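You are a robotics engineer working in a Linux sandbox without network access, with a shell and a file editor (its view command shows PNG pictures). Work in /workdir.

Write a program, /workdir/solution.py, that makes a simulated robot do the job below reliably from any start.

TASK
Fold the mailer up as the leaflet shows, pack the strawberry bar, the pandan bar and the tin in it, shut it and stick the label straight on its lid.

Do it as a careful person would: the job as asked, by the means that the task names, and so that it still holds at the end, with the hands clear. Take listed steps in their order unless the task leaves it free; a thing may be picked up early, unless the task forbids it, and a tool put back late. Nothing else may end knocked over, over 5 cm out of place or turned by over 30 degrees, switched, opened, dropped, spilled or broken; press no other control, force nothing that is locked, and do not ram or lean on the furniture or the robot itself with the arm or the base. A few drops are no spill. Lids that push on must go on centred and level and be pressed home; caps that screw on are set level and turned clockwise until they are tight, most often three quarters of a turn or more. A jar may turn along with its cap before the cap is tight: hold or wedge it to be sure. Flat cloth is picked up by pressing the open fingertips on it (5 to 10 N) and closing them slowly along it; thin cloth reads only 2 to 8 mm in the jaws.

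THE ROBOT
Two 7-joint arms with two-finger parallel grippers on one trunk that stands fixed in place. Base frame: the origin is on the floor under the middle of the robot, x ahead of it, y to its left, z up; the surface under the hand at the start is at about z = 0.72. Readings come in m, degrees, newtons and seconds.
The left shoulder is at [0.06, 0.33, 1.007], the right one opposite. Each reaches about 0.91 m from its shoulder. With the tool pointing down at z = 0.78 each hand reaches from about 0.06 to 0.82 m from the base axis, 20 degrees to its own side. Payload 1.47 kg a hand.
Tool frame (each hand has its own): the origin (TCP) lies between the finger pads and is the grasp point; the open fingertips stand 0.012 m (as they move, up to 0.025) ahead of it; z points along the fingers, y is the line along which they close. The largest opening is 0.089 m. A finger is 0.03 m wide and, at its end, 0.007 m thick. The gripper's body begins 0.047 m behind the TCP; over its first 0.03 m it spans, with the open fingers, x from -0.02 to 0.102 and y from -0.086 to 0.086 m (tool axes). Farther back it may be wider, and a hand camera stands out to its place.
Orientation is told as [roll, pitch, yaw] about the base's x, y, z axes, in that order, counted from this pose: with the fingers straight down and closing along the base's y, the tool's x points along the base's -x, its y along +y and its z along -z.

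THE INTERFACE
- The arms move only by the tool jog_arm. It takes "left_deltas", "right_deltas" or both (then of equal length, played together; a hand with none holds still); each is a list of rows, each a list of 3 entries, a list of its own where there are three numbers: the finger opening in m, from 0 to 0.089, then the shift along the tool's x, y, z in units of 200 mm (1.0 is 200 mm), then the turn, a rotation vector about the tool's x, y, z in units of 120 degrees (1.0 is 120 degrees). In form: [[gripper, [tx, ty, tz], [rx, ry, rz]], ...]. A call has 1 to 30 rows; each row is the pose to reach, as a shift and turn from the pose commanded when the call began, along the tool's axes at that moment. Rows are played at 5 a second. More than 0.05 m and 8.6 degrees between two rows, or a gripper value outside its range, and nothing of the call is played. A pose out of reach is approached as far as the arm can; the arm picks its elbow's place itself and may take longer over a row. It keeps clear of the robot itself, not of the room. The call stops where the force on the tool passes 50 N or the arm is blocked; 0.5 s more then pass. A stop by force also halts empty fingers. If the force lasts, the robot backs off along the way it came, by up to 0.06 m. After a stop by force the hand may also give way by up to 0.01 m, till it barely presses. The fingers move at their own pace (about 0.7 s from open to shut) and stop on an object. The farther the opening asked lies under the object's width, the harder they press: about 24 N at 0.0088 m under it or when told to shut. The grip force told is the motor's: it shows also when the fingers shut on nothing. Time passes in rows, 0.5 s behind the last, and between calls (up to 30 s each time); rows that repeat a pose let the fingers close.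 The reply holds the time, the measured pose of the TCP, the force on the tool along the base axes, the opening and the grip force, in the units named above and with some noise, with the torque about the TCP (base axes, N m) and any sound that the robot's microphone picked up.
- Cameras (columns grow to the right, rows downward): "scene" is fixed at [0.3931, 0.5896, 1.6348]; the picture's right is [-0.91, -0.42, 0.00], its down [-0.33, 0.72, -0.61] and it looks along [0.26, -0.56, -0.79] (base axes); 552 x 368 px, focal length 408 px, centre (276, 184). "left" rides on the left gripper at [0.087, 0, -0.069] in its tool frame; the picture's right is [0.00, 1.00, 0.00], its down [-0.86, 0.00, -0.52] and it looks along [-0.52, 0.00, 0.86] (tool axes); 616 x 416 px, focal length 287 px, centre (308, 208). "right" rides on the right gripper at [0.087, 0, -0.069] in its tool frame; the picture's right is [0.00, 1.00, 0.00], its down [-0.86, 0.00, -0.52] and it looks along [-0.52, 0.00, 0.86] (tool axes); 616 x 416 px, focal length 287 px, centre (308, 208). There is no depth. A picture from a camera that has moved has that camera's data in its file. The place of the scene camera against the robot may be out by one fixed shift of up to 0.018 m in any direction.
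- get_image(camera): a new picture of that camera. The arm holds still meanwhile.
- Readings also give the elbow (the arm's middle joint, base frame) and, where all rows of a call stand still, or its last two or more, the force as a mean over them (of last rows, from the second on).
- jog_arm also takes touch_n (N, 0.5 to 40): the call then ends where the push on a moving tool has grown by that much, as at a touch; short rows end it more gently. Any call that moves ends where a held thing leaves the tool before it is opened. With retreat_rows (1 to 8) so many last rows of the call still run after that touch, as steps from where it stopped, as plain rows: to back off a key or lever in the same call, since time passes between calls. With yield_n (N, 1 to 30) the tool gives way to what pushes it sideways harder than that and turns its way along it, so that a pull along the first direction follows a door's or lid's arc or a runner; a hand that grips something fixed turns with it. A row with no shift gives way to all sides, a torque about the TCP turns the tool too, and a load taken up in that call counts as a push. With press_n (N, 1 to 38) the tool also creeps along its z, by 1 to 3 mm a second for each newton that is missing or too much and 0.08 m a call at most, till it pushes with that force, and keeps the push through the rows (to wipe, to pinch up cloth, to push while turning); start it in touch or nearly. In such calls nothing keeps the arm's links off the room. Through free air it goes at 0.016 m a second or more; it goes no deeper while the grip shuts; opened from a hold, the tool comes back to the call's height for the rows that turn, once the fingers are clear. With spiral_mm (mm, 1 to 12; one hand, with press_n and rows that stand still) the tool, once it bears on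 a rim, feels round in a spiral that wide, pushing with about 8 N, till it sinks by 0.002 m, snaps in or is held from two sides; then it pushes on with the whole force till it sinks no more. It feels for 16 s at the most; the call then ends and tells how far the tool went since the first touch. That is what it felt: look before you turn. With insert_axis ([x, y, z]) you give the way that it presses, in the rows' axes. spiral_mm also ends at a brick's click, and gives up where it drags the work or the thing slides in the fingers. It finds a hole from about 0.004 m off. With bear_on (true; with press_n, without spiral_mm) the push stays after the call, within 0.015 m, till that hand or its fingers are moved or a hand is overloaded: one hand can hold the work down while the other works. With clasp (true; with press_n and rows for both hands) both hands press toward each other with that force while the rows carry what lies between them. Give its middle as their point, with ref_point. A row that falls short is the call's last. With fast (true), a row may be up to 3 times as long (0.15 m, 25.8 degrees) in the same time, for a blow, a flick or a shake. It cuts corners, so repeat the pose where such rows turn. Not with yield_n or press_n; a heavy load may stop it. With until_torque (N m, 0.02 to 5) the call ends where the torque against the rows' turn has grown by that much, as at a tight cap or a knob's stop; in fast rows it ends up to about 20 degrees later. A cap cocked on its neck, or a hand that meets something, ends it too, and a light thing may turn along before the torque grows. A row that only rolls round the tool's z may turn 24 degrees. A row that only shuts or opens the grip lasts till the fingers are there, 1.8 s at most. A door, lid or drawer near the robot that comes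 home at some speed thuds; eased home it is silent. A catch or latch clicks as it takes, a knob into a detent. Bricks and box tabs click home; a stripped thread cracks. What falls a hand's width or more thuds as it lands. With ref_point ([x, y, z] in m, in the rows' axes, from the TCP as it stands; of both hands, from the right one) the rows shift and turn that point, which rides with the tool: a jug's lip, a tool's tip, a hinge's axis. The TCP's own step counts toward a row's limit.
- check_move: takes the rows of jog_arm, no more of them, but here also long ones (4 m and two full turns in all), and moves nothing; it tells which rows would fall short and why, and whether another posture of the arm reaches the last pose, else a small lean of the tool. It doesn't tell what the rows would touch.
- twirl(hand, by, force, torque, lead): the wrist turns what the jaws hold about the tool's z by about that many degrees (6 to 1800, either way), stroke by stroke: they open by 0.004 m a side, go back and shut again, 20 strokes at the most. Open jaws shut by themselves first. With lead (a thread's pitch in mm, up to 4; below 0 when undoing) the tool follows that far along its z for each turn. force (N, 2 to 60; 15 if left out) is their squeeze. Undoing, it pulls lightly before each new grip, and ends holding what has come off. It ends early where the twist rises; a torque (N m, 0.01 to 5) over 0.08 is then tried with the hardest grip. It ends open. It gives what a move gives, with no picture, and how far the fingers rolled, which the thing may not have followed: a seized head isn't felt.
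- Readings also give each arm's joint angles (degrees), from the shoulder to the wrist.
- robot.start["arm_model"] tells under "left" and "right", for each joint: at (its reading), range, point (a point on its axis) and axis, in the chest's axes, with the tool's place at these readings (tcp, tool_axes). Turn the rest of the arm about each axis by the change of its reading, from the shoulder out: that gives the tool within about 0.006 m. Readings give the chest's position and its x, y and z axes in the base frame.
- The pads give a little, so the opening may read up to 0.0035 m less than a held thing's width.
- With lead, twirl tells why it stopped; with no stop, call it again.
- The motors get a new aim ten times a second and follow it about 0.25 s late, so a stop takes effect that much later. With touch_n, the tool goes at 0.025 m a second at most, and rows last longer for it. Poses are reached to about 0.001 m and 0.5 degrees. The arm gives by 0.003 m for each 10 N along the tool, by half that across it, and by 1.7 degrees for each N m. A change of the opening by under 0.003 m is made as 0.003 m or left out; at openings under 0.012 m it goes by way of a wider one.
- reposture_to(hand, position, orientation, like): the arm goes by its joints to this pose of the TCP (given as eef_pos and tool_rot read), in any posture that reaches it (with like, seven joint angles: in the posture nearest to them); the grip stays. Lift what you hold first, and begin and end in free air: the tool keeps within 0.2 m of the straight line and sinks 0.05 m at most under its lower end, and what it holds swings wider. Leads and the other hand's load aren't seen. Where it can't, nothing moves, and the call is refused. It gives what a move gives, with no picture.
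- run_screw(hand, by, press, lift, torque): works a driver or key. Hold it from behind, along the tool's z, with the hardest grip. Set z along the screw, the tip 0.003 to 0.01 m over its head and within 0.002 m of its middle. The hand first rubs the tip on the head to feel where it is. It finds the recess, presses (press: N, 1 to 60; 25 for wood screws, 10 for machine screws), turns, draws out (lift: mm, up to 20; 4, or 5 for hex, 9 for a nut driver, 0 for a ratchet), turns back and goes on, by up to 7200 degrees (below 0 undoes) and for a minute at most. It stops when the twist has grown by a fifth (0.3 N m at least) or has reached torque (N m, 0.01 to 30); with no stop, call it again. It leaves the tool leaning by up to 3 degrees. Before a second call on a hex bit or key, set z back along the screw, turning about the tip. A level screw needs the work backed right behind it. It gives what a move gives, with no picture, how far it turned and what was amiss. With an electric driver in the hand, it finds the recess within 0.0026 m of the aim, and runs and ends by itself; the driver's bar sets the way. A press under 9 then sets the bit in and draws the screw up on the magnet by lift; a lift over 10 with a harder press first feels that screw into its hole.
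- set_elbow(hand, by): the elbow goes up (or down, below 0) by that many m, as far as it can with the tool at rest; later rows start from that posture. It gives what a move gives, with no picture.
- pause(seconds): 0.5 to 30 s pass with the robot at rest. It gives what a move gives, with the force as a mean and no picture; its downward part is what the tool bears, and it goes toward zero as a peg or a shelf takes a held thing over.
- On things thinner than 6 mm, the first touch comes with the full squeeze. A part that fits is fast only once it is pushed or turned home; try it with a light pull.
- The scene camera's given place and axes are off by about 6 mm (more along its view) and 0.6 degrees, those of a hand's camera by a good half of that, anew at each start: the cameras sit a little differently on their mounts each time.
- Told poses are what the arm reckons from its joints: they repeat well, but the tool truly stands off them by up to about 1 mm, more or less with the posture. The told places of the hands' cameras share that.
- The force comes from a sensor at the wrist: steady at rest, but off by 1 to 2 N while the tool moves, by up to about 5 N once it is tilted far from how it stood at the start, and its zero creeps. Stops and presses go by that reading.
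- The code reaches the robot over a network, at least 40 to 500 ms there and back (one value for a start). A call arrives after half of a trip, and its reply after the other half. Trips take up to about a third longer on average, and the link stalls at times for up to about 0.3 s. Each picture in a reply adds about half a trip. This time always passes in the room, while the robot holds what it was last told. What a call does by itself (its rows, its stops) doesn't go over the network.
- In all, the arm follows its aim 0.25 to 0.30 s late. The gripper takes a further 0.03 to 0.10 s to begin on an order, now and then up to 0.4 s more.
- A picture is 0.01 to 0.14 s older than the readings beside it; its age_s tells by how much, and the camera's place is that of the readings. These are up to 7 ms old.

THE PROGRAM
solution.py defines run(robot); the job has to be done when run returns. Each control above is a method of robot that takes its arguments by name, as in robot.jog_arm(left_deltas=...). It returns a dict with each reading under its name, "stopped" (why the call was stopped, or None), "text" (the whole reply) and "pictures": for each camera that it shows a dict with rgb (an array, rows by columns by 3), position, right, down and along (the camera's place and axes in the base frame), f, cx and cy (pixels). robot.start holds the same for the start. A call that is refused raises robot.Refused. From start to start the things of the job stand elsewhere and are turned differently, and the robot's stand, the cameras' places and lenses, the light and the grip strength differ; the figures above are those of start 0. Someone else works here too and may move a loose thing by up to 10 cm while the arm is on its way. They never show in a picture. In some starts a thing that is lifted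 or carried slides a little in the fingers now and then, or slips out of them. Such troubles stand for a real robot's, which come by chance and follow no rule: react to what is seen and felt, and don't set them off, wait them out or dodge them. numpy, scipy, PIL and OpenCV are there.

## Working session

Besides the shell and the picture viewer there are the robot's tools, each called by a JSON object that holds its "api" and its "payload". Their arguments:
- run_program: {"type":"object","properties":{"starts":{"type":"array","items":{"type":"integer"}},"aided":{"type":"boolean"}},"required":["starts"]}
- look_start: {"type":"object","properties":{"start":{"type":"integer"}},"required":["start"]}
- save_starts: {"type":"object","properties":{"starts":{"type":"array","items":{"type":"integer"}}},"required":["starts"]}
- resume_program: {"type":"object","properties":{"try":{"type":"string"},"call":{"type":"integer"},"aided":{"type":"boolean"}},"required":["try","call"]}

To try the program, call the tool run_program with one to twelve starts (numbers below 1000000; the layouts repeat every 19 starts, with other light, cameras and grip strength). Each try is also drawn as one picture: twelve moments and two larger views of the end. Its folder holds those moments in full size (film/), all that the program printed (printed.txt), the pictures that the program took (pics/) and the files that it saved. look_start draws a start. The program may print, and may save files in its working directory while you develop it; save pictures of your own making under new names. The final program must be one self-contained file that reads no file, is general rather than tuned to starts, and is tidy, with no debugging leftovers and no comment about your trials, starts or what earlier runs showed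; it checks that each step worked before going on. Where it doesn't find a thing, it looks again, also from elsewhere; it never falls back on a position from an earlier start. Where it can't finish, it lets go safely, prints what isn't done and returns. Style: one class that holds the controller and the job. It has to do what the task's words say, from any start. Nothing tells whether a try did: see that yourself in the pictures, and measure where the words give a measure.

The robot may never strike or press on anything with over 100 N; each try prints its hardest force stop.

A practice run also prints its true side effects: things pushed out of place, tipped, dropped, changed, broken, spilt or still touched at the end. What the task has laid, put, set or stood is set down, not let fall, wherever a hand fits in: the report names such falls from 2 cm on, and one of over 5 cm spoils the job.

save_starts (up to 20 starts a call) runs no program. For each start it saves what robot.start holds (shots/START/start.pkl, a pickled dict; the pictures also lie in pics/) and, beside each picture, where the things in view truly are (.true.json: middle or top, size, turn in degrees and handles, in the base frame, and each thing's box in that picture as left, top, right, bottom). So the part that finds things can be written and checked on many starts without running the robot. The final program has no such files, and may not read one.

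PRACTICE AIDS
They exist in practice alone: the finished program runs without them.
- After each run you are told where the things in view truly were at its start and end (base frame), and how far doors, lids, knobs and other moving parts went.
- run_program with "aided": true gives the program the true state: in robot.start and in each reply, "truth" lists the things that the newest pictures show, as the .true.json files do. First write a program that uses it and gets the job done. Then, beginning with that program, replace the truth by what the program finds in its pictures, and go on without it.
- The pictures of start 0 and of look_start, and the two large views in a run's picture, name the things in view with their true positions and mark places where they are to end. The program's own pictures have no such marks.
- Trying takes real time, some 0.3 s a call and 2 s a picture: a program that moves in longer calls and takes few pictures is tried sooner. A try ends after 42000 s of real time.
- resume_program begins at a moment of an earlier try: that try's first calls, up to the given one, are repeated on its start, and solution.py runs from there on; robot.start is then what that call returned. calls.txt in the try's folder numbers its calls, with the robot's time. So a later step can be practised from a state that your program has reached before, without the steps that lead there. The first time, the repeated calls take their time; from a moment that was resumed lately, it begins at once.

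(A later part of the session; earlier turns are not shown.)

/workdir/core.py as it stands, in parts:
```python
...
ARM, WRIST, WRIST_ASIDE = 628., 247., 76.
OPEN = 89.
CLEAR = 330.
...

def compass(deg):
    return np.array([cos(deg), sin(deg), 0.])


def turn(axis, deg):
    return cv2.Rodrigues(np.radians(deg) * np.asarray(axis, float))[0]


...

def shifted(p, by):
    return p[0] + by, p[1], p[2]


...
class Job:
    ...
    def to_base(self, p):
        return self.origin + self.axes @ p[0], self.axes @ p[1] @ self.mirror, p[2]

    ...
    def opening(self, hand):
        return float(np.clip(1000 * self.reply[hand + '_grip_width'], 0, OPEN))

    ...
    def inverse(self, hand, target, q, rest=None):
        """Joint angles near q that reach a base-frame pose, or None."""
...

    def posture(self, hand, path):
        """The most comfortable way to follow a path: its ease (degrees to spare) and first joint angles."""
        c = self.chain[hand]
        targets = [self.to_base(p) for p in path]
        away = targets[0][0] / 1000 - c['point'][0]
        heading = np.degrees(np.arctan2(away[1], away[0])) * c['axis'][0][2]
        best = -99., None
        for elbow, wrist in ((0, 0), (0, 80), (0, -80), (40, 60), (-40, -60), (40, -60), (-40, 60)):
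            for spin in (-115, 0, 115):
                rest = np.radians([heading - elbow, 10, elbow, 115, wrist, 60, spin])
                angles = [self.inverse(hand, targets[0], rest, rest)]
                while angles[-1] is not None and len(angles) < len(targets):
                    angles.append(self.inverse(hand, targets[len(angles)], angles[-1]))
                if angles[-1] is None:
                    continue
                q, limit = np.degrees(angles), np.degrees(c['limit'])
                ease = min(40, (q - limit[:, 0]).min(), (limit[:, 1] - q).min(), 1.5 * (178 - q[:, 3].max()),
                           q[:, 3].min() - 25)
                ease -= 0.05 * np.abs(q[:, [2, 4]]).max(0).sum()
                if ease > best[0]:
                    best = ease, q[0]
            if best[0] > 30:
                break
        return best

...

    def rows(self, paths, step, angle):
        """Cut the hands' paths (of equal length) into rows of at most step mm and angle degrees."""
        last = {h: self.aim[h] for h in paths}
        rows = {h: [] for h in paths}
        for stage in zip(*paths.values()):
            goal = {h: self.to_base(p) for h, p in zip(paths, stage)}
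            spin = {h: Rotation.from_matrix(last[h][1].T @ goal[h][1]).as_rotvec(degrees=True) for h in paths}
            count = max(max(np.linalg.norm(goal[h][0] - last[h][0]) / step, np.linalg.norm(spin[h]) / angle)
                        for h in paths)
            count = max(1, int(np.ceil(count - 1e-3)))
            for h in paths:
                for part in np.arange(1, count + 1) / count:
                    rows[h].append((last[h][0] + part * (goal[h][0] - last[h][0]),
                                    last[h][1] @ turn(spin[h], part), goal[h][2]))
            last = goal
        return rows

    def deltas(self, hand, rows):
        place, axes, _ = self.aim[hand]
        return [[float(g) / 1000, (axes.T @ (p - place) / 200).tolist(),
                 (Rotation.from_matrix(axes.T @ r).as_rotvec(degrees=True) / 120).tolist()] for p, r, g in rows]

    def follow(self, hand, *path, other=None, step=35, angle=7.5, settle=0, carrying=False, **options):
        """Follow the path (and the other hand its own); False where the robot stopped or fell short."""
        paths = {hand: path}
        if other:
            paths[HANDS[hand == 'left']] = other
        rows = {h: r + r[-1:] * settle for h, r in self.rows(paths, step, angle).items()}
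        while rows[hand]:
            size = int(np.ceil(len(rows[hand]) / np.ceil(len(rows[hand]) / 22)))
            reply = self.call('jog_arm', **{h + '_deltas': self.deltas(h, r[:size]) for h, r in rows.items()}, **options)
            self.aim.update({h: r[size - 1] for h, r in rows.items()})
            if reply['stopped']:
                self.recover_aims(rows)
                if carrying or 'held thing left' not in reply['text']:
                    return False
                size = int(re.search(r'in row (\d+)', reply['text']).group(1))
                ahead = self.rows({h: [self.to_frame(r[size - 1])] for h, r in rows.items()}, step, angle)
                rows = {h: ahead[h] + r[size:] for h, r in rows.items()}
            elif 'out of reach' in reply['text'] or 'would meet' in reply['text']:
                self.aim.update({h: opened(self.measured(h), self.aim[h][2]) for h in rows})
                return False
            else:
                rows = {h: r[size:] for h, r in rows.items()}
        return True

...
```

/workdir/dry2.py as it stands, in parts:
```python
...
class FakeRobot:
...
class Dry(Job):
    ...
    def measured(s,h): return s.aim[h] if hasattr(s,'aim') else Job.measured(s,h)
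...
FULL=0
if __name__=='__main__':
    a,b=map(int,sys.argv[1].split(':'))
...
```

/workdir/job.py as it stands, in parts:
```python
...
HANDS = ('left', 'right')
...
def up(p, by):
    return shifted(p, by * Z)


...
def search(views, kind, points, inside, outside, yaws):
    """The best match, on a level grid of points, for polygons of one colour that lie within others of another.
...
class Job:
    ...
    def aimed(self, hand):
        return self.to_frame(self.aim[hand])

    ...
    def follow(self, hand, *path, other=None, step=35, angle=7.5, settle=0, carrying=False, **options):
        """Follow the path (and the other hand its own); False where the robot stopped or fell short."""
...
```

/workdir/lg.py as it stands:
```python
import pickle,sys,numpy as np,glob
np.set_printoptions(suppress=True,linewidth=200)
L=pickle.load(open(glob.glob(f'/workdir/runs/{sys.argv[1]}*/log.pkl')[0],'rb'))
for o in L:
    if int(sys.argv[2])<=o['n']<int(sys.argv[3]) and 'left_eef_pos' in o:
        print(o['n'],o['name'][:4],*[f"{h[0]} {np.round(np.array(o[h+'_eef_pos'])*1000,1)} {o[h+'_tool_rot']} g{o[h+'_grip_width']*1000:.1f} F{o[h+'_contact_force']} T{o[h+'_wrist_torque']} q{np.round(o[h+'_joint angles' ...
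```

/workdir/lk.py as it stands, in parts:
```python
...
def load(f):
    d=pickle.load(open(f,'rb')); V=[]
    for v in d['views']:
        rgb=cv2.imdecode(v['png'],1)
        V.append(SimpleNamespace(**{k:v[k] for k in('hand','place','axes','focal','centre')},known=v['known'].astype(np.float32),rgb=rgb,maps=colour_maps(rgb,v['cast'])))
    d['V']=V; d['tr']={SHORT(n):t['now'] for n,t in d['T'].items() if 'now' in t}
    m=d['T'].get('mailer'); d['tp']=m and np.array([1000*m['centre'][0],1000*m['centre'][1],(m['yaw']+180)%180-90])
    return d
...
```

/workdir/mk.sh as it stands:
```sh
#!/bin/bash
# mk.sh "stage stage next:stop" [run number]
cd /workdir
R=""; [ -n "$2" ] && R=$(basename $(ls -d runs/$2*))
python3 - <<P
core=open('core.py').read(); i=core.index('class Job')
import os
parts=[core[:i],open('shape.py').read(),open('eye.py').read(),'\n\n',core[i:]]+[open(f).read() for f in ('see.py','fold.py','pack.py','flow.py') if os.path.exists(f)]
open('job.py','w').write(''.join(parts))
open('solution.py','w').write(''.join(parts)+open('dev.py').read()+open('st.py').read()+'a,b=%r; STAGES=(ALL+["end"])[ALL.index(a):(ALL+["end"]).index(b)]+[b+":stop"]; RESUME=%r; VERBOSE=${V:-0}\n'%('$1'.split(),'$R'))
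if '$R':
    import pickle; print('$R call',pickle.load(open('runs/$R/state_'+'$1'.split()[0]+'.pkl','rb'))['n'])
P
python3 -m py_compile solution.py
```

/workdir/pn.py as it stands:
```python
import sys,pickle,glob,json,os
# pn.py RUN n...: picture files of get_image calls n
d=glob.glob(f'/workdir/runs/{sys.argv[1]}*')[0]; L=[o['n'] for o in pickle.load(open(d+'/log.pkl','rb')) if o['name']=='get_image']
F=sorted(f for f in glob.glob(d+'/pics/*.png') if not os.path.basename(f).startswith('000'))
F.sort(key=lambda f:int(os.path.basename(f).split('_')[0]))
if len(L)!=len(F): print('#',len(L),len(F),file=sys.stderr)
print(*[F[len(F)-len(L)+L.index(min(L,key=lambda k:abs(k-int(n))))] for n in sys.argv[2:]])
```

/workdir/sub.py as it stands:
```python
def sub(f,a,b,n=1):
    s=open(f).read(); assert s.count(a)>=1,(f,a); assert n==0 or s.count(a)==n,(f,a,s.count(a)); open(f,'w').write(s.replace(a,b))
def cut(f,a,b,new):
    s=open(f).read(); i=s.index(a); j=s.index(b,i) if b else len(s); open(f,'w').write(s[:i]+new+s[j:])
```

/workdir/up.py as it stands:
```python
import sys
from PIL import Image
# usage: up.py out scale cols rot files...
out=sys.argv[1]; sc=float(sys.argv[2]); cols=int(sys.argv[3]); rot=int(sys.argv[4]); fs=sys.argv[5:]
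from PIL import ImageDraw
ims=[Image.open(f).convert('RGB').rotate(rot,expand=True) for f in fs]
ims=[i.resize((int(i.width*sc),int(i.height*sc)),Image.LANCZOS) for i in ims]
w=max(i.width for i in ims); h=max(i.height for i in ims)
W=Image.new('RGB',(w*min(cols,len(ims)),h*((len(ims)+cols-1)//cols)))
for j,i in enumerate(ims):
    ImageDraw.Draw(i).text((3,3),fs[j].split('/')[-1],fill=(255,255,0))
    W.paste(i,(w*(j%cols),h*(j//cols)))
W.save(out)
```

{"api": "run_program", "payload": {"starts": [81,83,87,89], "aided": true}}

```text
start 81: the program ran to its end; ended at 1390 s after 757 calls; force stops 0; side effects: none; picture: runs/073_start81/film.png
truly, at the start (base frame, m): mailer middle [0.388, 0.1, 0.721], turned -88.0 degrees; strawberry bar middle [0.686, -0.116, 0.735], turned 180.0 degrees; mailer inside top [0.392, 0.1, 0.723], turned -88.0 degrees; pandan bar middle [0.688, -0.19, 0.735], turned -177.0 degrees; tin middle [0.579, -0.154, 0.738], turned -178.0 degrees; label middle [0.562, 0.351, 0.795], turned -107.0 degrees; mailer left back ear middle [0.478, 0.218, 0.721], turned to 0.0 degrees (shut 90.0, open 0.0); mailer left outer wall middle [0.385, 0.231, 0.721], turned to -0.0 degrees (shut 90.0, open 0.0); mailer right inner wall middle [0.395, -0.112, 0.721], turned to 0.0 degrees (shut 90.0, open 0.0); mailer back wall middle [0.483, 0.103, 0.721], turned to -0.0 degrees (shut 90.0, open 0.0); mailer left wall top middle [0.383, 0.272, 0.721], turned to 0.0 degrees (shut 90.0, open 0.0); mailer right wall top middle [0.394, -0.072, 0.721], turned to 0.0 degrees (shut 90.0, open 0.0); mailer left front ear middle [0.293, 0.213, 0.721], turned to -0.0 degrees (shut 90.0, open 0.0); mailer left inner wall middle [0.382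, 0.312, 0.721], turned to 0.0 degrees (shut 90.0, open 0.0); mailer left lid wing middle [0.571, 0.216, 0.721], turned to 0.0 degrees (shut 90.0, open 0.0); mailer front wall middle [0.295, 0.098, 0.721], turned to 0.0 degrees (shut 90.0, open 0.0)
truly, at the end (base frame, m): label middle [0.451, -0.043, 0.796], turned -97.0 degrees; label feeder middle [0.597, 0.34, 0.757], turned -107.0 degrees; mailer right wall top middle [0.439, -0.116, 0.797], turned to 89.4 degrees (shut 90.0, open 0.0); barcode reader middle [0.34, 0.64, 0.742], turned -30.0 degrees; mailer right outer wall middle [0.439, -0.119, 0.759], turned to 89.6 degrees (shut 90.0, open 0.0); mailer right lid wing middle [0.443, -0.107, 0.766], turned to 91.3 degrees (shut 90.0, open 0.0); mailer right inner wall middle [0.44, -0.112, 0.76], turned to 90.1 degrees (shut 90.0, open 0.0); strawberry wafer multipack middle [0.801, -0.406, 0.977], turned 87.0 degrees; mailer left wall top middle [0.463, 0.063, 0.796], turned to 90.6 degrees (shut 90.0, open 0.0)
truly, parts that move: mailer left back ear turns from 90 (shut) to 0 (open) degrees: 0 at the start, -74.7 to 152.8 on the way, 89.5 at the end; mailer left outer wall turns from 90 (shut) to 0 (open) degrees: -0 at the start, -0 to 90.3 on the way, 89.6 at the end; mailer right inner wall turns from 90 (shut) to 0 (open) degrees: 0 at the start, 0 to 108.9 on the way, 90.1 at the end; mailer back wall turns from 90 (shut) to 0 (open) degrees: -0 at the start, -0 to 161.4 on the way, 90.9 at the end; mailer left wall top turns from 90 (shut) to 0 (open) degrees: 0 at the start, 0 to 91.8 on the way, 90.6 at the end; mailer right wall top turns from 90 (shut) to 0 (open) degrees: 0 at the start, -0.4 to 98 on the way, 89.4 at the end; mailer left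 front ear turns from 90 (shut) to 0 (open) degrees: -0 at the start, -66.6 to 154.4 on the way, 89.5 at the end; mailer left inner wall turns from 90 (shut) to 0 (open) degrees: 0 at the start, -0.1 to 109.9 on the way, 88.9 at the end
look@211 s0.94 err [-0.4  0.2  0.3] front=-1(0)
str [ 4 53 12] 0 t0; pan [  5 -51  12] 1 t0; tin [-16   1  15] -88 t0
  !602 refused right it found no way there; nothing moved
lab dabbed g 30.1 lab [  2 -17  76] -89 t2: F 0.4 -0.6 -0.2 g 30/0 |

start 83: the program ran to its end; ended at 1632 s after 713 calls; force stops 1, the hardest at 135 N; side effects: none; picture: runs/073_start83/film.png
truly, at the start (base frame, m): mailer middle [0.419, 0.091, 0.721], turned -111.0 degrees; strawberry bar middle [0.591, -0.273, 0.735], turned 83.0 degrees; mailer inside top [0.423, 0.09, 0.723], turned -111.0 degrees; pandan bar middle [0.517, -0.266, 0.735], turned 86.0 degrees; tin middle [0.566, -0.162, 0.738], turned 85.0 degrees; label middle [0.564, 0.363, 0.795], turned -74.0 degrees; mailer left outer wall middle [0.467, 0.213, 0.721], turned to -0.0 degrees (shut 90.0, open 0.0); mailer back wall middle [0.507, 0.057, 0.721], turned to -0.0 degrees (shut 90.0, open 0.0); mailer left back ear middle [0.547, 0.165, 0.721], turned to 0.0 degrees (shut 90.0, open 0.0); mailer front wall middle [0.332, 0.125, 0.721], turned to 0.0 degrees (shut 90.0, open 0.0); mailer left front ear middle [0.375, 0.232, 0.721], turned to -0.0 degrees (shut 90.0, open 0.0); mailer left wall top middle [0.481, 0.251, 0.721], turned to 0.0 degrees (shut 90.0, open 0.0); mailer left inner wall middle [0.496, 0.289, 0.721], turned to 0.0 degrees (shut 90.0, open 0.0); mailer right outer wall middle [0.372, -0.031, 0.721], turned to -0.0 degrees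 (shut 90.0, open 0.0); mailer right back ear middle [0.464, -0.05, 0.721], turned to 0.0 degrees (shut 90.0, open 0.0); mailer lid middle [0.593, 0.024, 0.721], turned to -0.0 degrees (shut 90.0, open 0.0)
truly, at the end (base frame, m): label middle [0.439, -0.04, 0.796], turned -98.0 degrees; label feeder middle [0.599, 0.373, 0.757], turned -74.0 degrees; mailer right wall top middle [0.428, -0.115, 0.796], turned to 93.5 degrees (shut 90.0, open 0.0); barcode reader middle [0.34, 0.64, 0.742], turned -30.0 degrees; mailer right outer wall middle [0.427, -0.118, 0.759], turned to 89.7 degrees (shut 90.0, open 0.0); mailer right lid wing middle [0.431, -0.107, 0.766], turned to 91.0 degrees (shut 90.0, open 0.0); sample board middle [0.565, -0.231, 0.723], turned 85.0 degrees; mailer right inner wall middle [0.428, -0.111, 0.759], turned to 86.0 degrees (shut 90.0, open 0.0); mailer left wall top middle [0.45, 0.064, 0.796], turned to 90.9 degrees (shut 90.0, open 0.0); mailer left outer wall middle [0.45, 0.067, 0.759], turned to 89.6 degrees (shut 90.0, open 0.0)
truly, parts that move: mailer left outer wall turns from 90 (shut) to 0 (open) degrees: -0 at the start, -0 to 90.3 on the way, 89.6 at the end; mailer back wall turns from 90 (shut) to 0 (open) degrees: -0 at the start, -0 to 161.6 on the way, 90.9 at the end; mailer left back ear turns from 90 (shut) to 0 (open) degrees: 0 at the start, -75.4 to 151.6 on the way, 89.5 at the end; mailer front wall turns from 90 (shut) to 0 (open) degrees: 0 at the start, 0 to 160.1 on the way, 89.4 at the end; mailer left front ear turns from 90 (shut) to 0 (open) degrees: -0 at the start, -69.5 to 161.3 on the way, 89.5 at the end; mailer left wall top turns from 90 (shut) to 0 (open) degrees: 0 at the start, -0.4 to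 97.7 on the way, 90.9 at the end; mailer left inner wall turns from 90 (shut) to 0 (open) degrees: 0 at the start, 0 to 107.8 on the way, 88.6 at the end; mailer right outer wall turns from 90 (shut) to 0 (open) degrees: -0 at the start, -0 to 90.3 on the way, 89.7 at the end
  !123 stopped in row 7 (left hand): the force on the tool passed its limit at 135 N (the readings are from after the stop); the c
STOP: F 0.5 -0.7 0.0 g 0/23 | Lbe=-40 Rbe=-40 | 374 57 1 -79.0 t0
Looking again: the left arm was stopped on its way.
look@138 s0.89 err [-0.3 -0.7  0.1] front=1(0)
  !446 heard: thud / stopped (right hand): the held thing left the tool; the commanded pose is now the measured one
Trying again: the strawberry bar is not in the hand.
slip [1.  0.9 3.4] 1.00 true centre [ 3.  -0.6 -1.6] t178: F -0.2 -0.9 0.4 g 42/19 | 
str [ 6 50 12] -1 t180; pan [  2 -51  12] 2 t0; tin [-24   0  15] -4 t0
look@581 s0.79 err [-0.5 -0.6  0.3] Lw=90(91)
lab dabbed g 30.4 lab [  2 -14  76] 89 t2: F -1.3 -0.1 -0.3 g 30/0 |

start 87: the program ran to its end; ended at 1515 s after 681 calls; force stops 0; side effects: none; picture: runs/073_start87/film.png
truly, at the start (base frame, m): mailer middle [0.407, 0.073, 0.721], turned -91.0 degrees; strawberry bar middle [0.522, -0.193, 0.735], turned -82.0 degrees; mailer inside top [0.411, 0.073, 0.723], turned -91.0 degrees; pandan bar middle [0.595, -0.18, 0.735], turned -79.0 degrees; tin middle [0.576, -0.293, 0.738], turned -80.0 degrees; label middle [0.591, 0.378, 0.795], turned -83.0 degrees; mailer right inner wall middle [0.402, -0.139, 0.721], turned to 0.0 degrees (shut 90.0, open 0.0); mailer right wall top middle [0.403, -0.099, 0.721], turned to 0.0 degrees (shut 90.0, open 0.0); mailer left outer wall middle [0.41, 0.204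, 0.721], turned to -0.0 degrees (shut 90.0, open 0.0); mailer left back ear middle [0.502, 0.186, 0.721], turned to 0.0 degrees (shut 90.0, open 0.0); mailer right outer wall middle [0.404, -0.058, 0.721], turned to -0.0 degrees (shut 90.0, open 0.0); mailer back wall middle [0.501, 0.071, 0.721], turned to -0.0 degrees (shut 90.0, open 0.0); mailer left wall top middle [0.411, 0.245, 0.721], turned to 0.0 degrees (shut 90.0, open 0.0); sample board middle [0.559, -0.227, 0.723], turned -80.0 degrees; mailer right back ear middle [0.497, -0.044, 0.721], turned to 0.0 degrees (shut 90.0, open 0.0); mailer left front ear middle [0.317, 0.191, 0.721], turned to -0.0 degrees (shut 90.0, open 0.0)
truly, at the end (base frame, m): label middle [0.452, -0.03, 0.796], turned -98.0 degrees; label feeder middle [0.628, 0.383, 0.757], turned -83.0 degrees; mailer right wall top middle [0.438, -0.1, 0.796], turned to 93.6 degrees (shut 90.0, open 0.0); sample board middle [0.559, -0.227, 0.723], turned -80.0 degrees; mailer left wall top middle [0.464, 0.079, 0.797], turned to 88.1 degrees (shut 90.0, open 0.0); mailer right outer wall middle [0.438, -0.103, 0.759], turned to 89.7 degrees (shut 90.0, open 0.0); barcode reader middle [0.39, 0.69, 0.742], turned -30.0 degrees; mailer right lid wing middle [0.442, -0.091, 0.766], turned to 90.8 degrees (shut 90.0, open 0.0); mailer left outer wall middle [0.464, 0.082, 0.759], turned to 89.6 degrees (shut 90.0, open 0.0); mailer left inner wall middle [0.463, 0.075, 0.76], turned to 91.3 degrees (shut 90.0, open 0.0)
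truly, parts that move: mailer right inner wall turns from 90 (shut) to 0 (open) degrees: 0 at the start, 0 to 106.8 on the way, 85.8 at the end; mailer right wall top turns from 90 (shut) to 0 (open) degrees: 0 at the start, -0.4 to 98.1 on the way, 93.6 at the end; mailer left outer wall turns from 90 (shut) to 0 (open) degrees: -0 at the start, -0 to 90.3 on the way, 89.6 at the end; mailer left back ear turns from 90 (shut) to 0 (open) degrees: 0 at the start, -74.1 to 152 on the way, 89.5 at the end; mailer right outer wall turns from 90 (shut) to 0 (open) degrees: -0 at the start, -0 to 90.3 on the way, 89.7 at the end; mailer back wall turns from 90 (shut) to 0 (open) degrees: -0 at the start, -0 to 161.2 on the way, 90.9 at the end; mailer left wall top turns from 90 (shut) to 0 (open) degrees: 0 at the start, 0 to 89.6 on the way, 88.1 at the end; mailer right back ear turns from 90 (shut) to 0 (open) degrees: 0 at the start, -74.1 to 153.5 on the way, 89.5 at the end
look@117 s0.80 err [-0.6  0.2  0.5] back=97(98) lid=2(1) tuck=1(0) Lbe=-36(-39) Rbe=-42(-39)
str [ 2 53 12] -1 t0; pan [  5 -52  12] 2 t0; tin [-18   0  15] 0 t0
lab dabbed g 30.0 lab [  4 -20  76] -90 t2: F -0.2 -0.1 -0.1 g 30/0 |

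start 89: the program ran to its end; ended at 1616 s after 751 calls; force stops 0; side effects: none; picture: runs/073_start89/film.png
truly, at the start (base frame, m): mailer middle [0.346, 0.15, 0.721], turned -83.0 degrees; strawberry bar middle [0.537, -0.072, 0.735], turned -93.0 degrees; mailer inside top [0.35, 0.15, 0.723], turned -83.0 degrees; pandan bar middle [0.611, -0.073, 0.735], turned -90.0 degrees; tin middle [0.57, -0.181, 0.738], turned -91.0 degrees; label middle [0.537, 0.44, 0.795], turned -77.0 degrees; mailer left back ear middle [0.425, 0.275, 0.721], turned to 0.0 degrees (shut 90.0, open 0.0); mailer left lid wing middle [0.518, 0.281, 0.721], turned to 0.0 degrees (shut 90.0, open 0.0); mailer back wall middle [0.44, 0.161, 0.721], turned to -0.0 degrees (shut 90.0, open 0.0); mailer lid middle [0.531, 0.172, 0.721], turned to -0.0 degrees (shut 90.0, open 0.0); mailer left outer wall middle [0.331, 0.28, 0.721], turned to -0.0 degrees (shut 90.0, open 0.0); mailer left wall top middle [0.326, 0.32, 0.721], turned to 0.0 degrees (shut 90.0, open 0.0); label feeder middle [0.573, 0.448, 0.757], turned -77.0 degrees; mailer left inner wall middle [0.321, 0.36, 0.721], turned to 0.0 degrees (shut 90.0, open 0.0); mailer tuck flap middle [0.619, 0.182, 0.721], turned to -0.0 degrees (shut 90.0, open 0.0); mailer right lid wing middle [0.544, 0.062, 0.721], turned to 0.0 degrees (shut 90.0, open 0.0)
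truly, at the end (base frame, m): label middle [0.417, -0.043, 0.796], turned -98.0 degrees; label feeder middle [0.573, 0.448, 0.757], turned -77.0 degrees; mailer right wall top middle [0.403, -0.114, 0.797], turned to 87.6 degrees (shut 90.0, open 0.0); mailer right outer wall middle [0.403, -0.118, 0.759], turned to 89.6 degrees (shut 90.0, open 0.0); mailer right lid wing middle [0.407, -0.106, 0.766], turned to 91.0 degrees (shut 90.0, open 0.0); mailer left wall top middle [0.43, 0.064, 0.797], turned to 86.8 degrees (shut 90.0, open 0.0); barcode reader middle [0.34, 0.69, 0.742], turned -30.0 degrees; mailer left outer wall middle [0.43, 0.067, 0.759], turned to 89.6 degrees (shut 90.0, open 0.0)
truly, parts that move: mailer left back ear turns from 90 (shut) to 0 (open) degrees: 0 at the start, -73.9 to 154 on the way, 89.5 at the end; mailer left lid wing turns from 90 (shut) to 0 (open) degrees: 0 at the start, -0.2 to 155.2 on the way, 91.6 at the end; mailer back wall turns from 90 (shut) to 0 (open) degrees: -0 at the start, -0 to 161.2 on the way, 90.9 at the end; mailer lid turns from 90 (shut) to 0 (open) degrees: -0 at the start, -1 to 91.5 on the way, 91.5 at the end; mailer left outer wall turns from 90 (shut) to 0 (open) degrees: -0 at the start, -0 to 90.3 on the way, 89.6 at the end; mailer left wall top turns from 90 (shut) to 0 (open) degrees: 0 at the start, 0 to 90.2 on the way, 86.8 at the end; mailer left inner wall turns from 90 (shut) to 0 (open) degrees: 0 at the start, -0.1 to 108.7 on the way, 92.6 at the end; mailer tuck flap turns from 90 (shut) to 0 (open) degrees: -0 at the start, -0.2 to 113.5 on the way, 88.2 at the end
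look@199 s0.93 err [-0.1 -1.1 -0.6] front=0(0)
str [ 4 52 12] -1 t0; pan [  5 -52  12] 0 t0; tin [-16   0  15] -1 t0
lab dabbed g 30.1 lab [  3 -18  76] -90 t2: F -0.5 -0.1 1.0 g 30/0 |
```

```bash
cd /workdir && grep -E "room" runs/073_start83/trace.txt | head -6; python3 lg.py 073_start83 118 124 | cut -c1-330; python3 up.py v/a.png 2 1 0 $(python3 pn.py 073_start83 124)
```

```text
40 room back 1 [419.  90. -21.] -> [378.  46.  12.] cost 1.1
63 room back 1 [370.  56.  12.] -> [370.  56.  12.] cost 0.5
94 room back 1 [370.  56.  12.] -> [370.  56.  12.] cost 0.5
120 room front -1 [373.  56.  11.] -> [426.  46.   0.] cost 1.5
138 room front -1 [374.  56.  11.] -> [438.  22.  -4.] cost 1.3
161 room front -1 [437.  21.  -5.] -> [437.  21.  -5.] cost 1.1
118 repo l [ 376.1  214.5 1069.4] [-26.3, 12.5, 9.1] g0.0 F[-0.7, -1.0, 0.4] T[0.12, -0.09, 0.04] q[  71  -48  -49  130   -7   78 -136] r [ 376.4 -102.9 1070.1] [26.3, 12.6, -9.0] g0.0 F[-0.1, -1.3, 1.0] T[0.12, -0.02, 0.01] q[ 104  -60  -56  127  -26   73 -108]
119 paus l [ 376.2  214.4 1069.3] [-26.3, 12.5, 9.1] g0.0 F[-0.6, -1.1, 0.4] T[0.14, -0.07, 0.04] q[  71  -48  -49  130   -7   78 -136] r [ 376.5 -102.5 1069.8] [26.3, 12.6, -9.1] g0.0 F[0.3, -0.9, 0.6] T[0.1, 0.03, 0.04] q[ 104  -60  -56  127  -26   73 -108]
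121 repo l [ 349.   215.8 1050.2] [-25.1, 7.5, 42.7] g0.0 F[-1.1, -1.2, 0.2] T[0.15, -0.13, 0.1] q[  -7  -18    6  124 -152  -64   33] r [ 376.5 -102.5 1069.8] [26.3, 12.6, -9.1] g0.0 F[0.1, -1.3, 0.6] T[0.16, -0.01, 0.02] q[ 104  -60  -56  127  -26   73 -108]
122 repo l [ 349.2  215.3 1050.4] [-25.2, 7.4, 42.6] g0.0 F[-0.9, -0.9, 0.5] T[0.12, -0.1, 0.08] q[  -7  -18    6  124 -152  -64   33] r [ 410.7 -100.4 1049.8] [16.2, -20.7, 44.8] g0.0 F[0.5, -0.6, 1.0] T[0.04, 0.07, 0.06] q[ -8 -25  25 130  38  67 135]
123 jog_ l [350.7 213.7 824.6] [-24.9, 7.8, 42.6] g0.0 F[0.5, -0.7, 0.0] T[0.07, -0.01, 0.05] q[  -5    2   -3  151 -125  -31  -13] r [ 409.3 -101.5  822.3] [16.9, -19.9, 44.6] g0.0 F[0.5, -1.6, -2.2] T[0.22, 0.07, 0.09] q[ -3   0  31 147  52  28 115]
```

View /workdir/v/a.png

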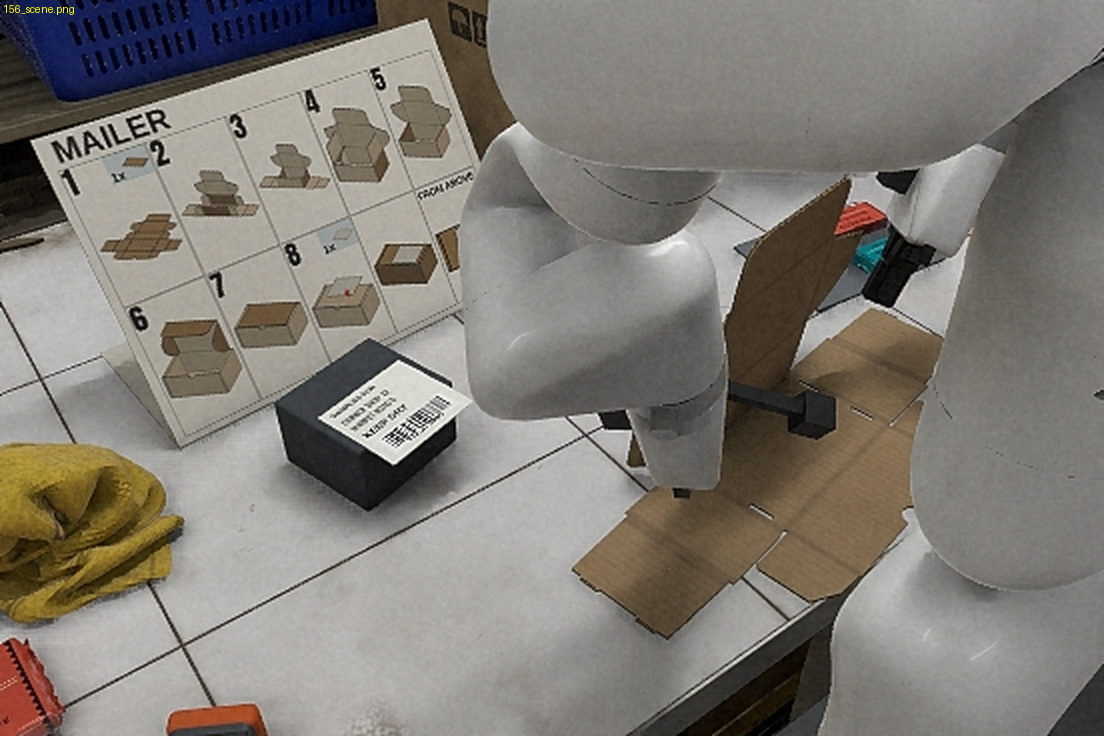

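```bash
cd /workdir && python3 - <<'E'
import pickle,glob
L=pickle.load(open('runs/073_start83/log.pkl','rb'))
for o in L:
    if o['n'] in(122,123): print(o['time_s'],o['left_elbow'],o['text'][-330:]); print([(t['name'][7:],t['now']) for t in o.get('truth',[]) if 'now' in t and abs(t['now'])>1])
# all force stops in all recent runs
import re
for d in sorted(glob.glob('runs/0[5-7]*/log.pkl')):
    for o in pickle.load(open(d,'rb')):
        m=re.search(r'stopped in row (\d+) \((\w+) hand\): the force on the tool passed its limit at (\d+)',o.get('text',''))
        if m: h=m.group(2); print(d[5:-8],o['n'],m.groups(),[round(1000*v) for v in o[h+'_eef_pos']],[round(v) for v in o[h+'_joint angles']])
E
ls runs/073_start83/pics | sed -n '150,162p' | head -0; ls runs/073_start83/pics | grep -E "^15[0-9]_.*png"; sed -n '122,126p' runs/073_start83/calls.txt | cut -c1-200
```

```text
270.8 [0.023, 0.3201, 1.302] ght_contact_force: [0.5, -0.6, 1.0]
right_wrist_torque: [0.04, 0.07, 0.06]
right_grip_width: 0.0
right_finger_force: 18.9
right_joint angles: [-8.3, -24.8, 25.3, 129.8, 37.9, 67.2, 134.7]
right_elbow: [-0.0161, -0.296, 1.293]
chest position: [0.0001, 0.0001, 1.0067]
chest axes: [[1.0, 0.0, 0.0], [0.0, 1.0, 0.0], [0.0, 0.0, 1.0]]
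[('left lid wing', 1.3), ('right back ear', -40.2), ('left back ear', -40.2)]
273.1 [0.1209, 0.3381, 1.298] 90.0]
chest position: [0.0012, -0.0003, 1.007]
chest axes: [[1.0, 0.0002, -0.0014], [-0.0002, 1.0, 0.0003], [0.0014, -0.0003, 1.0]]
stops so far: 1, the hardest at 135 N
stopped in row 7 (left hand): the force on the tool passed its limit at 135 N (the readings are from after the stop); the commanded pose is now the measured one
[('left lid wing', 1.4), ('left back ear', -40.2), ('right back ear', -40.2)]
067_start38 109 ('6', 'left', '62') [428, 7, 884] [44, 7, -2, 124, -2, 46, -121]
068_start38 518 ('4', 'right', '50') [458, -47, 758] [42, 22, -5, 130, -15, 22, -125]
068_start46 136 ('4', 'left', '61') [452, 72, 946] [29, -6, -2, 132, 26, 46, 105]
068_start46 154 ('5', 'left', '68') [452, 71, 945] [28, -6, -2, 132, 26, 45, 105]
068_start46 457 ('11', 'right', '50') [466, 14, 761] [37, 31, 10, 112, -41, 45, -92]
070_start46 468 ('5', 'right', '58') [614, -288, 893] [4, 22, 0, 100, 1, 61, 14]
072_start62 127 ('5', 'left', '50') [330, 202, 750] [7, -1, 20, 164, 106, 15, 79]
073_start83 123 ('7', 'left', '135') [351, 214, 825] [-5, 2, -3, 151, -125, -31, -13]
151_right.png
156_scene.png
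122 270.8 s reposture_to
123 273.1 s jog_arm
124 273.6 s get_image
125 275.6 s jog_arm
126 278.1 s jog_arm
```

```bash
cd /workdir && cat > solution.py <<'E'
exec(open('/workdir/job.py').read())
np.set_printoptions(suppress=True,precision=1,linewidth=200)
def run(robot):
    import pickle
    s=pickle.load(open('/workdir/shots/8/start.pkl','rb'))
    class R:
        start={**s,**robot.start}; Refused=robot.Refused
        def __getattr__(self,k): return getattr(robot,k)
    c=Job(R())
    def show(t):
        r=c.reply; print(t,r['time_s'],r['stopped'] and r['stopped'][:90],*[f"{h[0]} {1000*np.array(r[h+'_eef_pos'])} F{r[h+'_contact_force']} q{np.round(r[h+'_joint angles'])}" for h in HANDS[:1]])
    top={h:c.aimed(h) for h in HANDS}; show('start')
    low={h:up(top[h],37-top[h][0][2]) for h in HANDS}
    for k in range(2):
        c.follow('left',low['left'],other=[low['right']],step=45); show('both')
        c.follow('left',top['left'],other=[top['right']],step=45); show('up')
    for z in range(290,30,-42):
        c.follow('left',up(top['left'],z-top['left'][0][2]),step=45); show(z)
    robot.get_image(camera='scene')
E
```

```text
(no output)
```

{"api": "resume_program", "payload": {"try": "073_start83", "call": 122}}

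```text
start 83: the program ran to its end; ended at 292 s after 12 calls; force stops 0; side effects: none; picture: runs/074_start83/film.png
truly, at the start (base frame, m): mailer middle [0.419, 0.091, 0.721], turned -111.0 degrees; strawberry bar middle [0.591, -0.273, 0.735], turned 83.0 degrees; mailer inside top [0.423, 0.09, 0.723], turned -111.0 degrees; pandan bar middle [0.517, -0.266, 0.735], turned 86.0 degrees; tin middle [0.566, -0.162, 0.738], turned 85.0 degrees; label middle [0.564, 0.363, 0.795], turned -74.0 degrees; mailer left outer wall middle [0.467, 0.213, 0.721], turned to -0.0 degrees (shut 90.0, open 0.0); mailer back wall middle [0.507, 0.057, 0.721], turned to -0.0 degrees (shut 90.0, open 0.0); mailer left back ear middle [0.547, 0.165, 0.721], turned to 0.0 degrees (shut 90.0, open 0.0); mailer front wall middle [0.332, 0.125, 0.721], turned to 0.0 degrees (shut 90.0, open 0.0); mailer left front ear middle [0.375, 0.232, 0.721], turned to -0.0 degrees (shut 90.0, open 0.0); mailer left wall top middle [0.481, 0.251, 0.721], turned to 0.0 degrees (shut 90.0, open 0.0); mailer left inner wall middle [0.496, 0.289, 0.721], turned to 0.0 degrees (shut 90.0, open 0.0); mailer right outer wall middle [0.372, -0.031, 0.721], turned to -0.0 degrees (shut 90.0, open 0.0); mailer right back ear middle [0.464, -0.05, 0.721], turned to 0.0 degrees (shut 90.0, open 0.0); mailer lid middle [0.593, 0.024, 0.721], turned to -0.0 degrees (shut 90.0, open 0.0)
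truly, at the end (base frame, m): mailer middle [0.392, 0.053, 0.721], turned -89.0 degrees; strawberry bar middle [0.591, -0.273, 0.735], turned 83.0 degrees; mailer inside top [0.396, 0.053, 0.723], turned -89.0 degrees; pandan bar middle [0.517, -0.266, 0.735], turned 86.0 degrees; tin middle [0.566, -0.162, 0.738], turned 85.0 degrees; label middle [0.564, 0.363, 0.795], turned -74.0 degrees; mailer left wall top middle [0.39, 0.225, 0.722], turned to 0.7 degrees (shut 90.0, open 0.0); mailer left outer wall middle [0.39, 0.184, 0.722], turned to 0.1 degrees (shut 90.0, open 0.0); mailer left inner wall middle [0.39, 0.265, 0.723], turned to 0.7 degrees (shut 90.0, open 0.0); mailer left front ear middle [0.298, 0.167, 0.722], turned to 1.1 degrees (shut 90.0, open 0.0); mailer left back ear middle [0.459, 0.163, 0.759], turned to -40.0 degrees (shut 90.0, open 0.0); mailer left lid wing middle [0.43, 0.163, 0.85], turned to 0.7 degrees (shut 90.0, open 0.0); mailer front wall middle [0.298, 0.052, 0.722], turned to 0.0 degrees (shut 90.0, open 0.0); mailer back wall middle [0.443, 0.054, 0.759], turned to 97.6 degrees (shut 90.0, open 0.0); mailer tuck flap middle [0.419, 0.053, 0.938], turned to 0.0 degrees (shut 90.0, open 0.0); mailer lid middle [0.431, 0.053, 0.85], turned to 0.2 degrees (shut 90.0, open 0.0)
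truly, parts that move: mailer left outer wall turns from 90 (shut) to 0 (open) degrees: -0 at the start, -5.5 to 0.5 on the way, 0.1 at the end; mailer back wall turns from 90 (shut) to 0 (open) degrees: -0 at the start, -0 to 161.6 on the way, 97.6 at the end; mailer left back ear turns from 90 (shut) to 0 (open) degrees: 0 at the start, -75.4 to 0 on the way, -40 at the end; mailer front wall turns from 90 (shut) to 0 (open) degrees: 0 at the start, 0 to 0 on the way, 0 at the end; mailer left front ear turns from 90 (shut) to 0 (open) degrees: -0 at the start, -0 to 1.2 on the way, 1.1 at the end; mailer left wall top turns from 90 (shut) to 0 (open) degrees: 0 at the start, 0 to 1 on the way, 0.7 at the end; mailer left inner wall turns from 90 (shut) to 0 (open) degrees: 0 at the start, 0 to 0.8 on the way, 0.7 at the end; mailer right outer wall turns from 90 (shut) to 0 (open) degrees: -0 at the start, -0 to 4.2 on the way, 0.4 at the end
start 270.8 None l [ 349.4  215.3 1050.3] F[-0.9, -0.9, 0.5] q[  -7.  -18.    6.  124. -152.  -64.   33.]
both 273.4 None l [349.5 215.5 756.7] F[-0.6, -0.8, 0.5] q[-11.  14.  -1. 161. -86. -26. -61.]
up 276.0 None l [ 349.   215.2 1050. ] F[-1.2, -0.9, 0.5] q[  -7.  -18.    6.  124. -152.  -64.   32.]
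both 279.1 None l [350.2 215.5 757.3] F[-1.3, -0.9, 1.3] q[-11.  14.  -1. 161. -86. -26. -61.]
up 282.3 None l [ 350.2  214.9 1050.1] F[-0.9, -0.9, 0.4] q[  -7.  -17.    6.  124. -152.  -64.   33.]
290 283.5 None l [ 350.   214.9 1009.1] F[-1.1, -1.0, 0.7] q[  -7.  -16.    5.  130. -150.  -58.   28.]
248 284.7 None l [350.3 215.  967.4] F[-1.0, -1.0, 0.5] q[  -6.  -14.    4.  136. -148.  -52.   23.]
206 286.0 None l [349.8 215.2 925.1] F[-1.1, -0.8, 0.5] q[  -6.  -11.    2.  141. -144.  -45.   16.]
164 287.2 None l [350.3 214.9 883.3] F[-1.1, -1.0, 0.4] q[  -5.   -7.   -0.  145. -139.  -38.    7.]
122 288.4 None l [349.9 216.4 841.5] F[-1.4, -0.7, 0.4] q[  -5.   -1.   -3.  150. -130.  -33.   -7.]
80 289.7 None l [349.8 215.2 799.6] F[-1.0, -1.1, 0.7] q[  -7.    6.   -4.  155. -113.  -28.  -29.]
38 291.0 None l [350.3 215.5 757. ] F[-1.0, -0.9, 0.6] q[-11.  14.  -1. 161. -87. -25. -60.]
```

```bash
cd /workdir && python3 - <<'E'
from sub import *
cut('core.py',"    def rows(self","    def deltas(",'''    def rows(self, paths, step, angle):
        """Cut the hands' paths (of equal length) into rows of at most step mm and angle degrees.

        Where joints would have to race, and the tool would stray from its line, the rows are made shorter.
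        """
        last = {h: self.aim[h] for h in paths}
        joints = {h: np.radians(self.reply[h + '_joint angles']) for h in paths}
        rows = {h: [] for h in paths}
        for stage in zip(*paths.values()):
            goal, count = {h: self.to_base(p) for h, p in zip(paths, stage)}, 1
            for h in paths:
                spin = Rotation.from_matrix(last[h][1].T @ goal[h][1]).magnitude()
                least = max(1, ceiling(np.linalg.norm(goal[h][0] - last[h][0]) / step), ceiling(np.degrees(spin) / angle))
                joints[h], fastest = self.trace(h, between(last[h], goal[h], least), joints[h])
                count = max(count, least, ceiling(least * min(fastest / JOINT_STEP, 4)))
            for h in paths:
                rows[h] += between(last[h], goal[h], count)
            last = goal
        return rows

''')
sub('core.py',"    def posture(self",'''    def trace(self, hand, rows, q):
        """The joint angles at the end of some rows, and the most degrees that a joint turns in one of them."""
        fastest = 0
        for row in rows:
            if (after := self.inverse(hand, row, q)) is not None:
                q, fastest = after, max(fastest, np.degrees(np.abs(after - q).max()))
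        return q, fastest

    def posture(self''')
sub('core.py',"def shifted(p",'''def between(start, end, count):
    """Evenly spaced poses from just after one pose up to another, all with the latter's opening."""
    spin = Rotation.from_matrix(start[1].T @ end[1]).as_rotvec(degrees=True)
    return [(start[0] + part * (end[0] - start[0]), start[1] @ turn(spin, part), end[2])
            for part in np.arange(1, count + 1) / count]


def shifted(p''')
sub('core.py',"def compass(",'''def ceiling(value):
    return int(np.ceil(value - 1e-3))


def compass(''')
sub('core.py',"size = int(np.ceil(len(rows[hand]) / np.ceil(len(rows[hand]) / 22)))","size = ceiling(len(rows[hand]) / ceiling(len(rows[hand]) / 22))")
sub('core.py',"OPEN = 89.","JOINT_STEP = 11.\nOPEN = 89.")
for f in ('core.py',): s=open(f).read().replace('self.trace(h','self.joint_pace(h').replace('def trace(','def joint_pace('); open(f,'w').write(s)
E
./mk.sh "survey end"; cat > t34.py <<'E'
import sys; sys.argv=['']
exec(open('dry2.py').read().replace("__name__=='__main__'","0"))
c=Job(FakeRobot()); L=[o for o in pickle.load(open('runs/073_start83/log.pkl','rb')) if o['n']==122][0]; c.reply=L; c.aim={h:c.measured(h) for h in HANDS}
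t=c.aimed('left'); t0=time.time(); r=c.rows({'left':[up(t,37-t[0][2])]},45,7.5); print(len(r['left']),time.time()-t0)
print(np.degrees(c.joint_pace('left',r['left'],np.radians(L['left_joint angles']))[0]).round())
E
python3 t34.py; for r in 073_start81 073_start89 071_start60 073_start83 073_start87 071_start57; do echo $r; sed -n '/== front/,/== side/p' runs/$r/trace.txt | grep -E "edge|scooped|front up|room front.*cost" | cut -c1-110 | tail -8; done
```

```text
20 0.004654645919799805
[-11.  14.  -2. 161. -86. -26. -61.]
073_start81
194 edge [-0.   0.   0.4]: F -7.0 -4.4 1.8 g 89/1 | back=88
196 scooped: F 1.8 -0.2 1.2 g 89/0 | 
198 front up: F 0.9 -0.3 -0.7 g 22/0 | 
211 room front 1 [451. -26.  -6.] -> [451. -26.  -6.] cost 0.4
235 edge [-0.5  0.   0.3]: F -8.2 -5.3 2.3 g 89/0 | 
237 scooped: F -3.5 0.9 -1.7 g 89/0 | front=6
239 front up: F -1.7 -0.2 -1.4 g 23/1 | front=88
252 room front 1 [451. -27.  -6.] -> [451. -27.  -6.] cost 0.4
073_start89
182 edge [ 0.2 -0.   0.6]: F -8.0 -3.5 2.9 g 89/1 | back=90
184 scooped: F -5.2 1.7 0.1 g 89/1 | 
186 front up: F -0.8 0.3 0.5 g 22/0 | Lw=1
199 room front 1 [407. -27. -11.] -> [407. -27. -11.] cost 1.6
223 edge [ 0.1 -0.   0.2]: F -8.3 -5.3 2.3 g 89/1 | 
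225 scooped: F -4.9 1.6 -0.1 g 89/0 | front=6
227 front up: F -3.6 -0.1 1.1 g 22/1 | front=89
240 room front 1 [407. -28. -11.] -> [407. -28. -11.] cost 1.6
071_start60
144 edge [ 1.7 -0.   0.2]: F -6.7 -3.2 1.5 g 89/1 | back=96 Lbe=-38 Lw=1 | 0 -3 1 -84.0 t0
146 scooped: F -6.7 1.5 0.8 g 89/1 |  | 0 -3 1 -84.0 t0
148 front up: F -0.3 0.6 0.2 g 22/0 |  | 1 -3 1 -84.0 t0
161 room front -1 [407.  24.   7.] -> [407.  24.   7.] cost 1.1
184 edge [ 0.3 -0.   0.2]: F -8.2 -4.7 2.2 g 89/1 |  | -0 -3 1 -83.0 t0
186 scooped: F -6.3 0.5 0.2 g 89/1 | front=6 | -0 -3 1 -83.0 t0
188 front up: F -3.2 -0.3 -0.2 g 22/2 | front=89 | -0 -3 1 -83.0 t0
201 room front -1 [407.  25.   7.] -> [407.  25.   7.] cost 1.1
073_start83
120 room front -1 [373.  56.  11.] -> [426.  46.   0.] cost 1.5
138 room front -1 [374.  56.  11.] -> [438.  22.  -4.] cost 1.3
161 room front -1 [437.  21.  -5.] -> [437.  21.  -5.] cost 1.1
179 edge [ 0.1 -0.   0.2]: F -8.7 -2.6 2.4 g 89/0 | back=91
181 scooped: F -6.9 1.1 2.5 g 89/0 | front=5
183 front up: F -2.5 -0.6 0.8 g 22/2 | front=88
196 room front -1 [437.  21.  -5.] -> [437.  21.  -5.] cost 0.7
073_start87
117 room front 1 [369.  35.   6.] -> [438.  58. -12.] cost 3.1
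140 room front 1 [432.  52. -12.] -> [432.  52. -12.] cost 2.1
161 edge [ 0.1 -0.   0.5]: F -4.7 -1.9 1.6 g 89/0 | back=92
163 scooped: F -4.9 1.6 -0.4 g 89/0 | front=5
165 front up: F -2.7 -0.9 0.8 g 22/1 | front=88
178 room front 1 [432.  52. -12.] -> [432.  52. -12.] cost 2.1
071_start57
119 room front -1 [442.   9.  12.] -> [546.  22.   0.] cost 1.6
141 room front -1 [546.  18.  -2.] -> [546.  18.  -2.] cost 0.7
160 edge [ 0.6 -0.   0.5]: F -8.4 -5.3 2.2 g 89/1 | back=90
162 scooped: F -5.3 1.7 -0.8 g 89/2 | front=5
164 front up: F -2.5 -0.4 -0.8 g 23/2 | front=89
177 room front -1 [547.  19.  -2.] -> [547.  19.  -2.] cost 0.7
```

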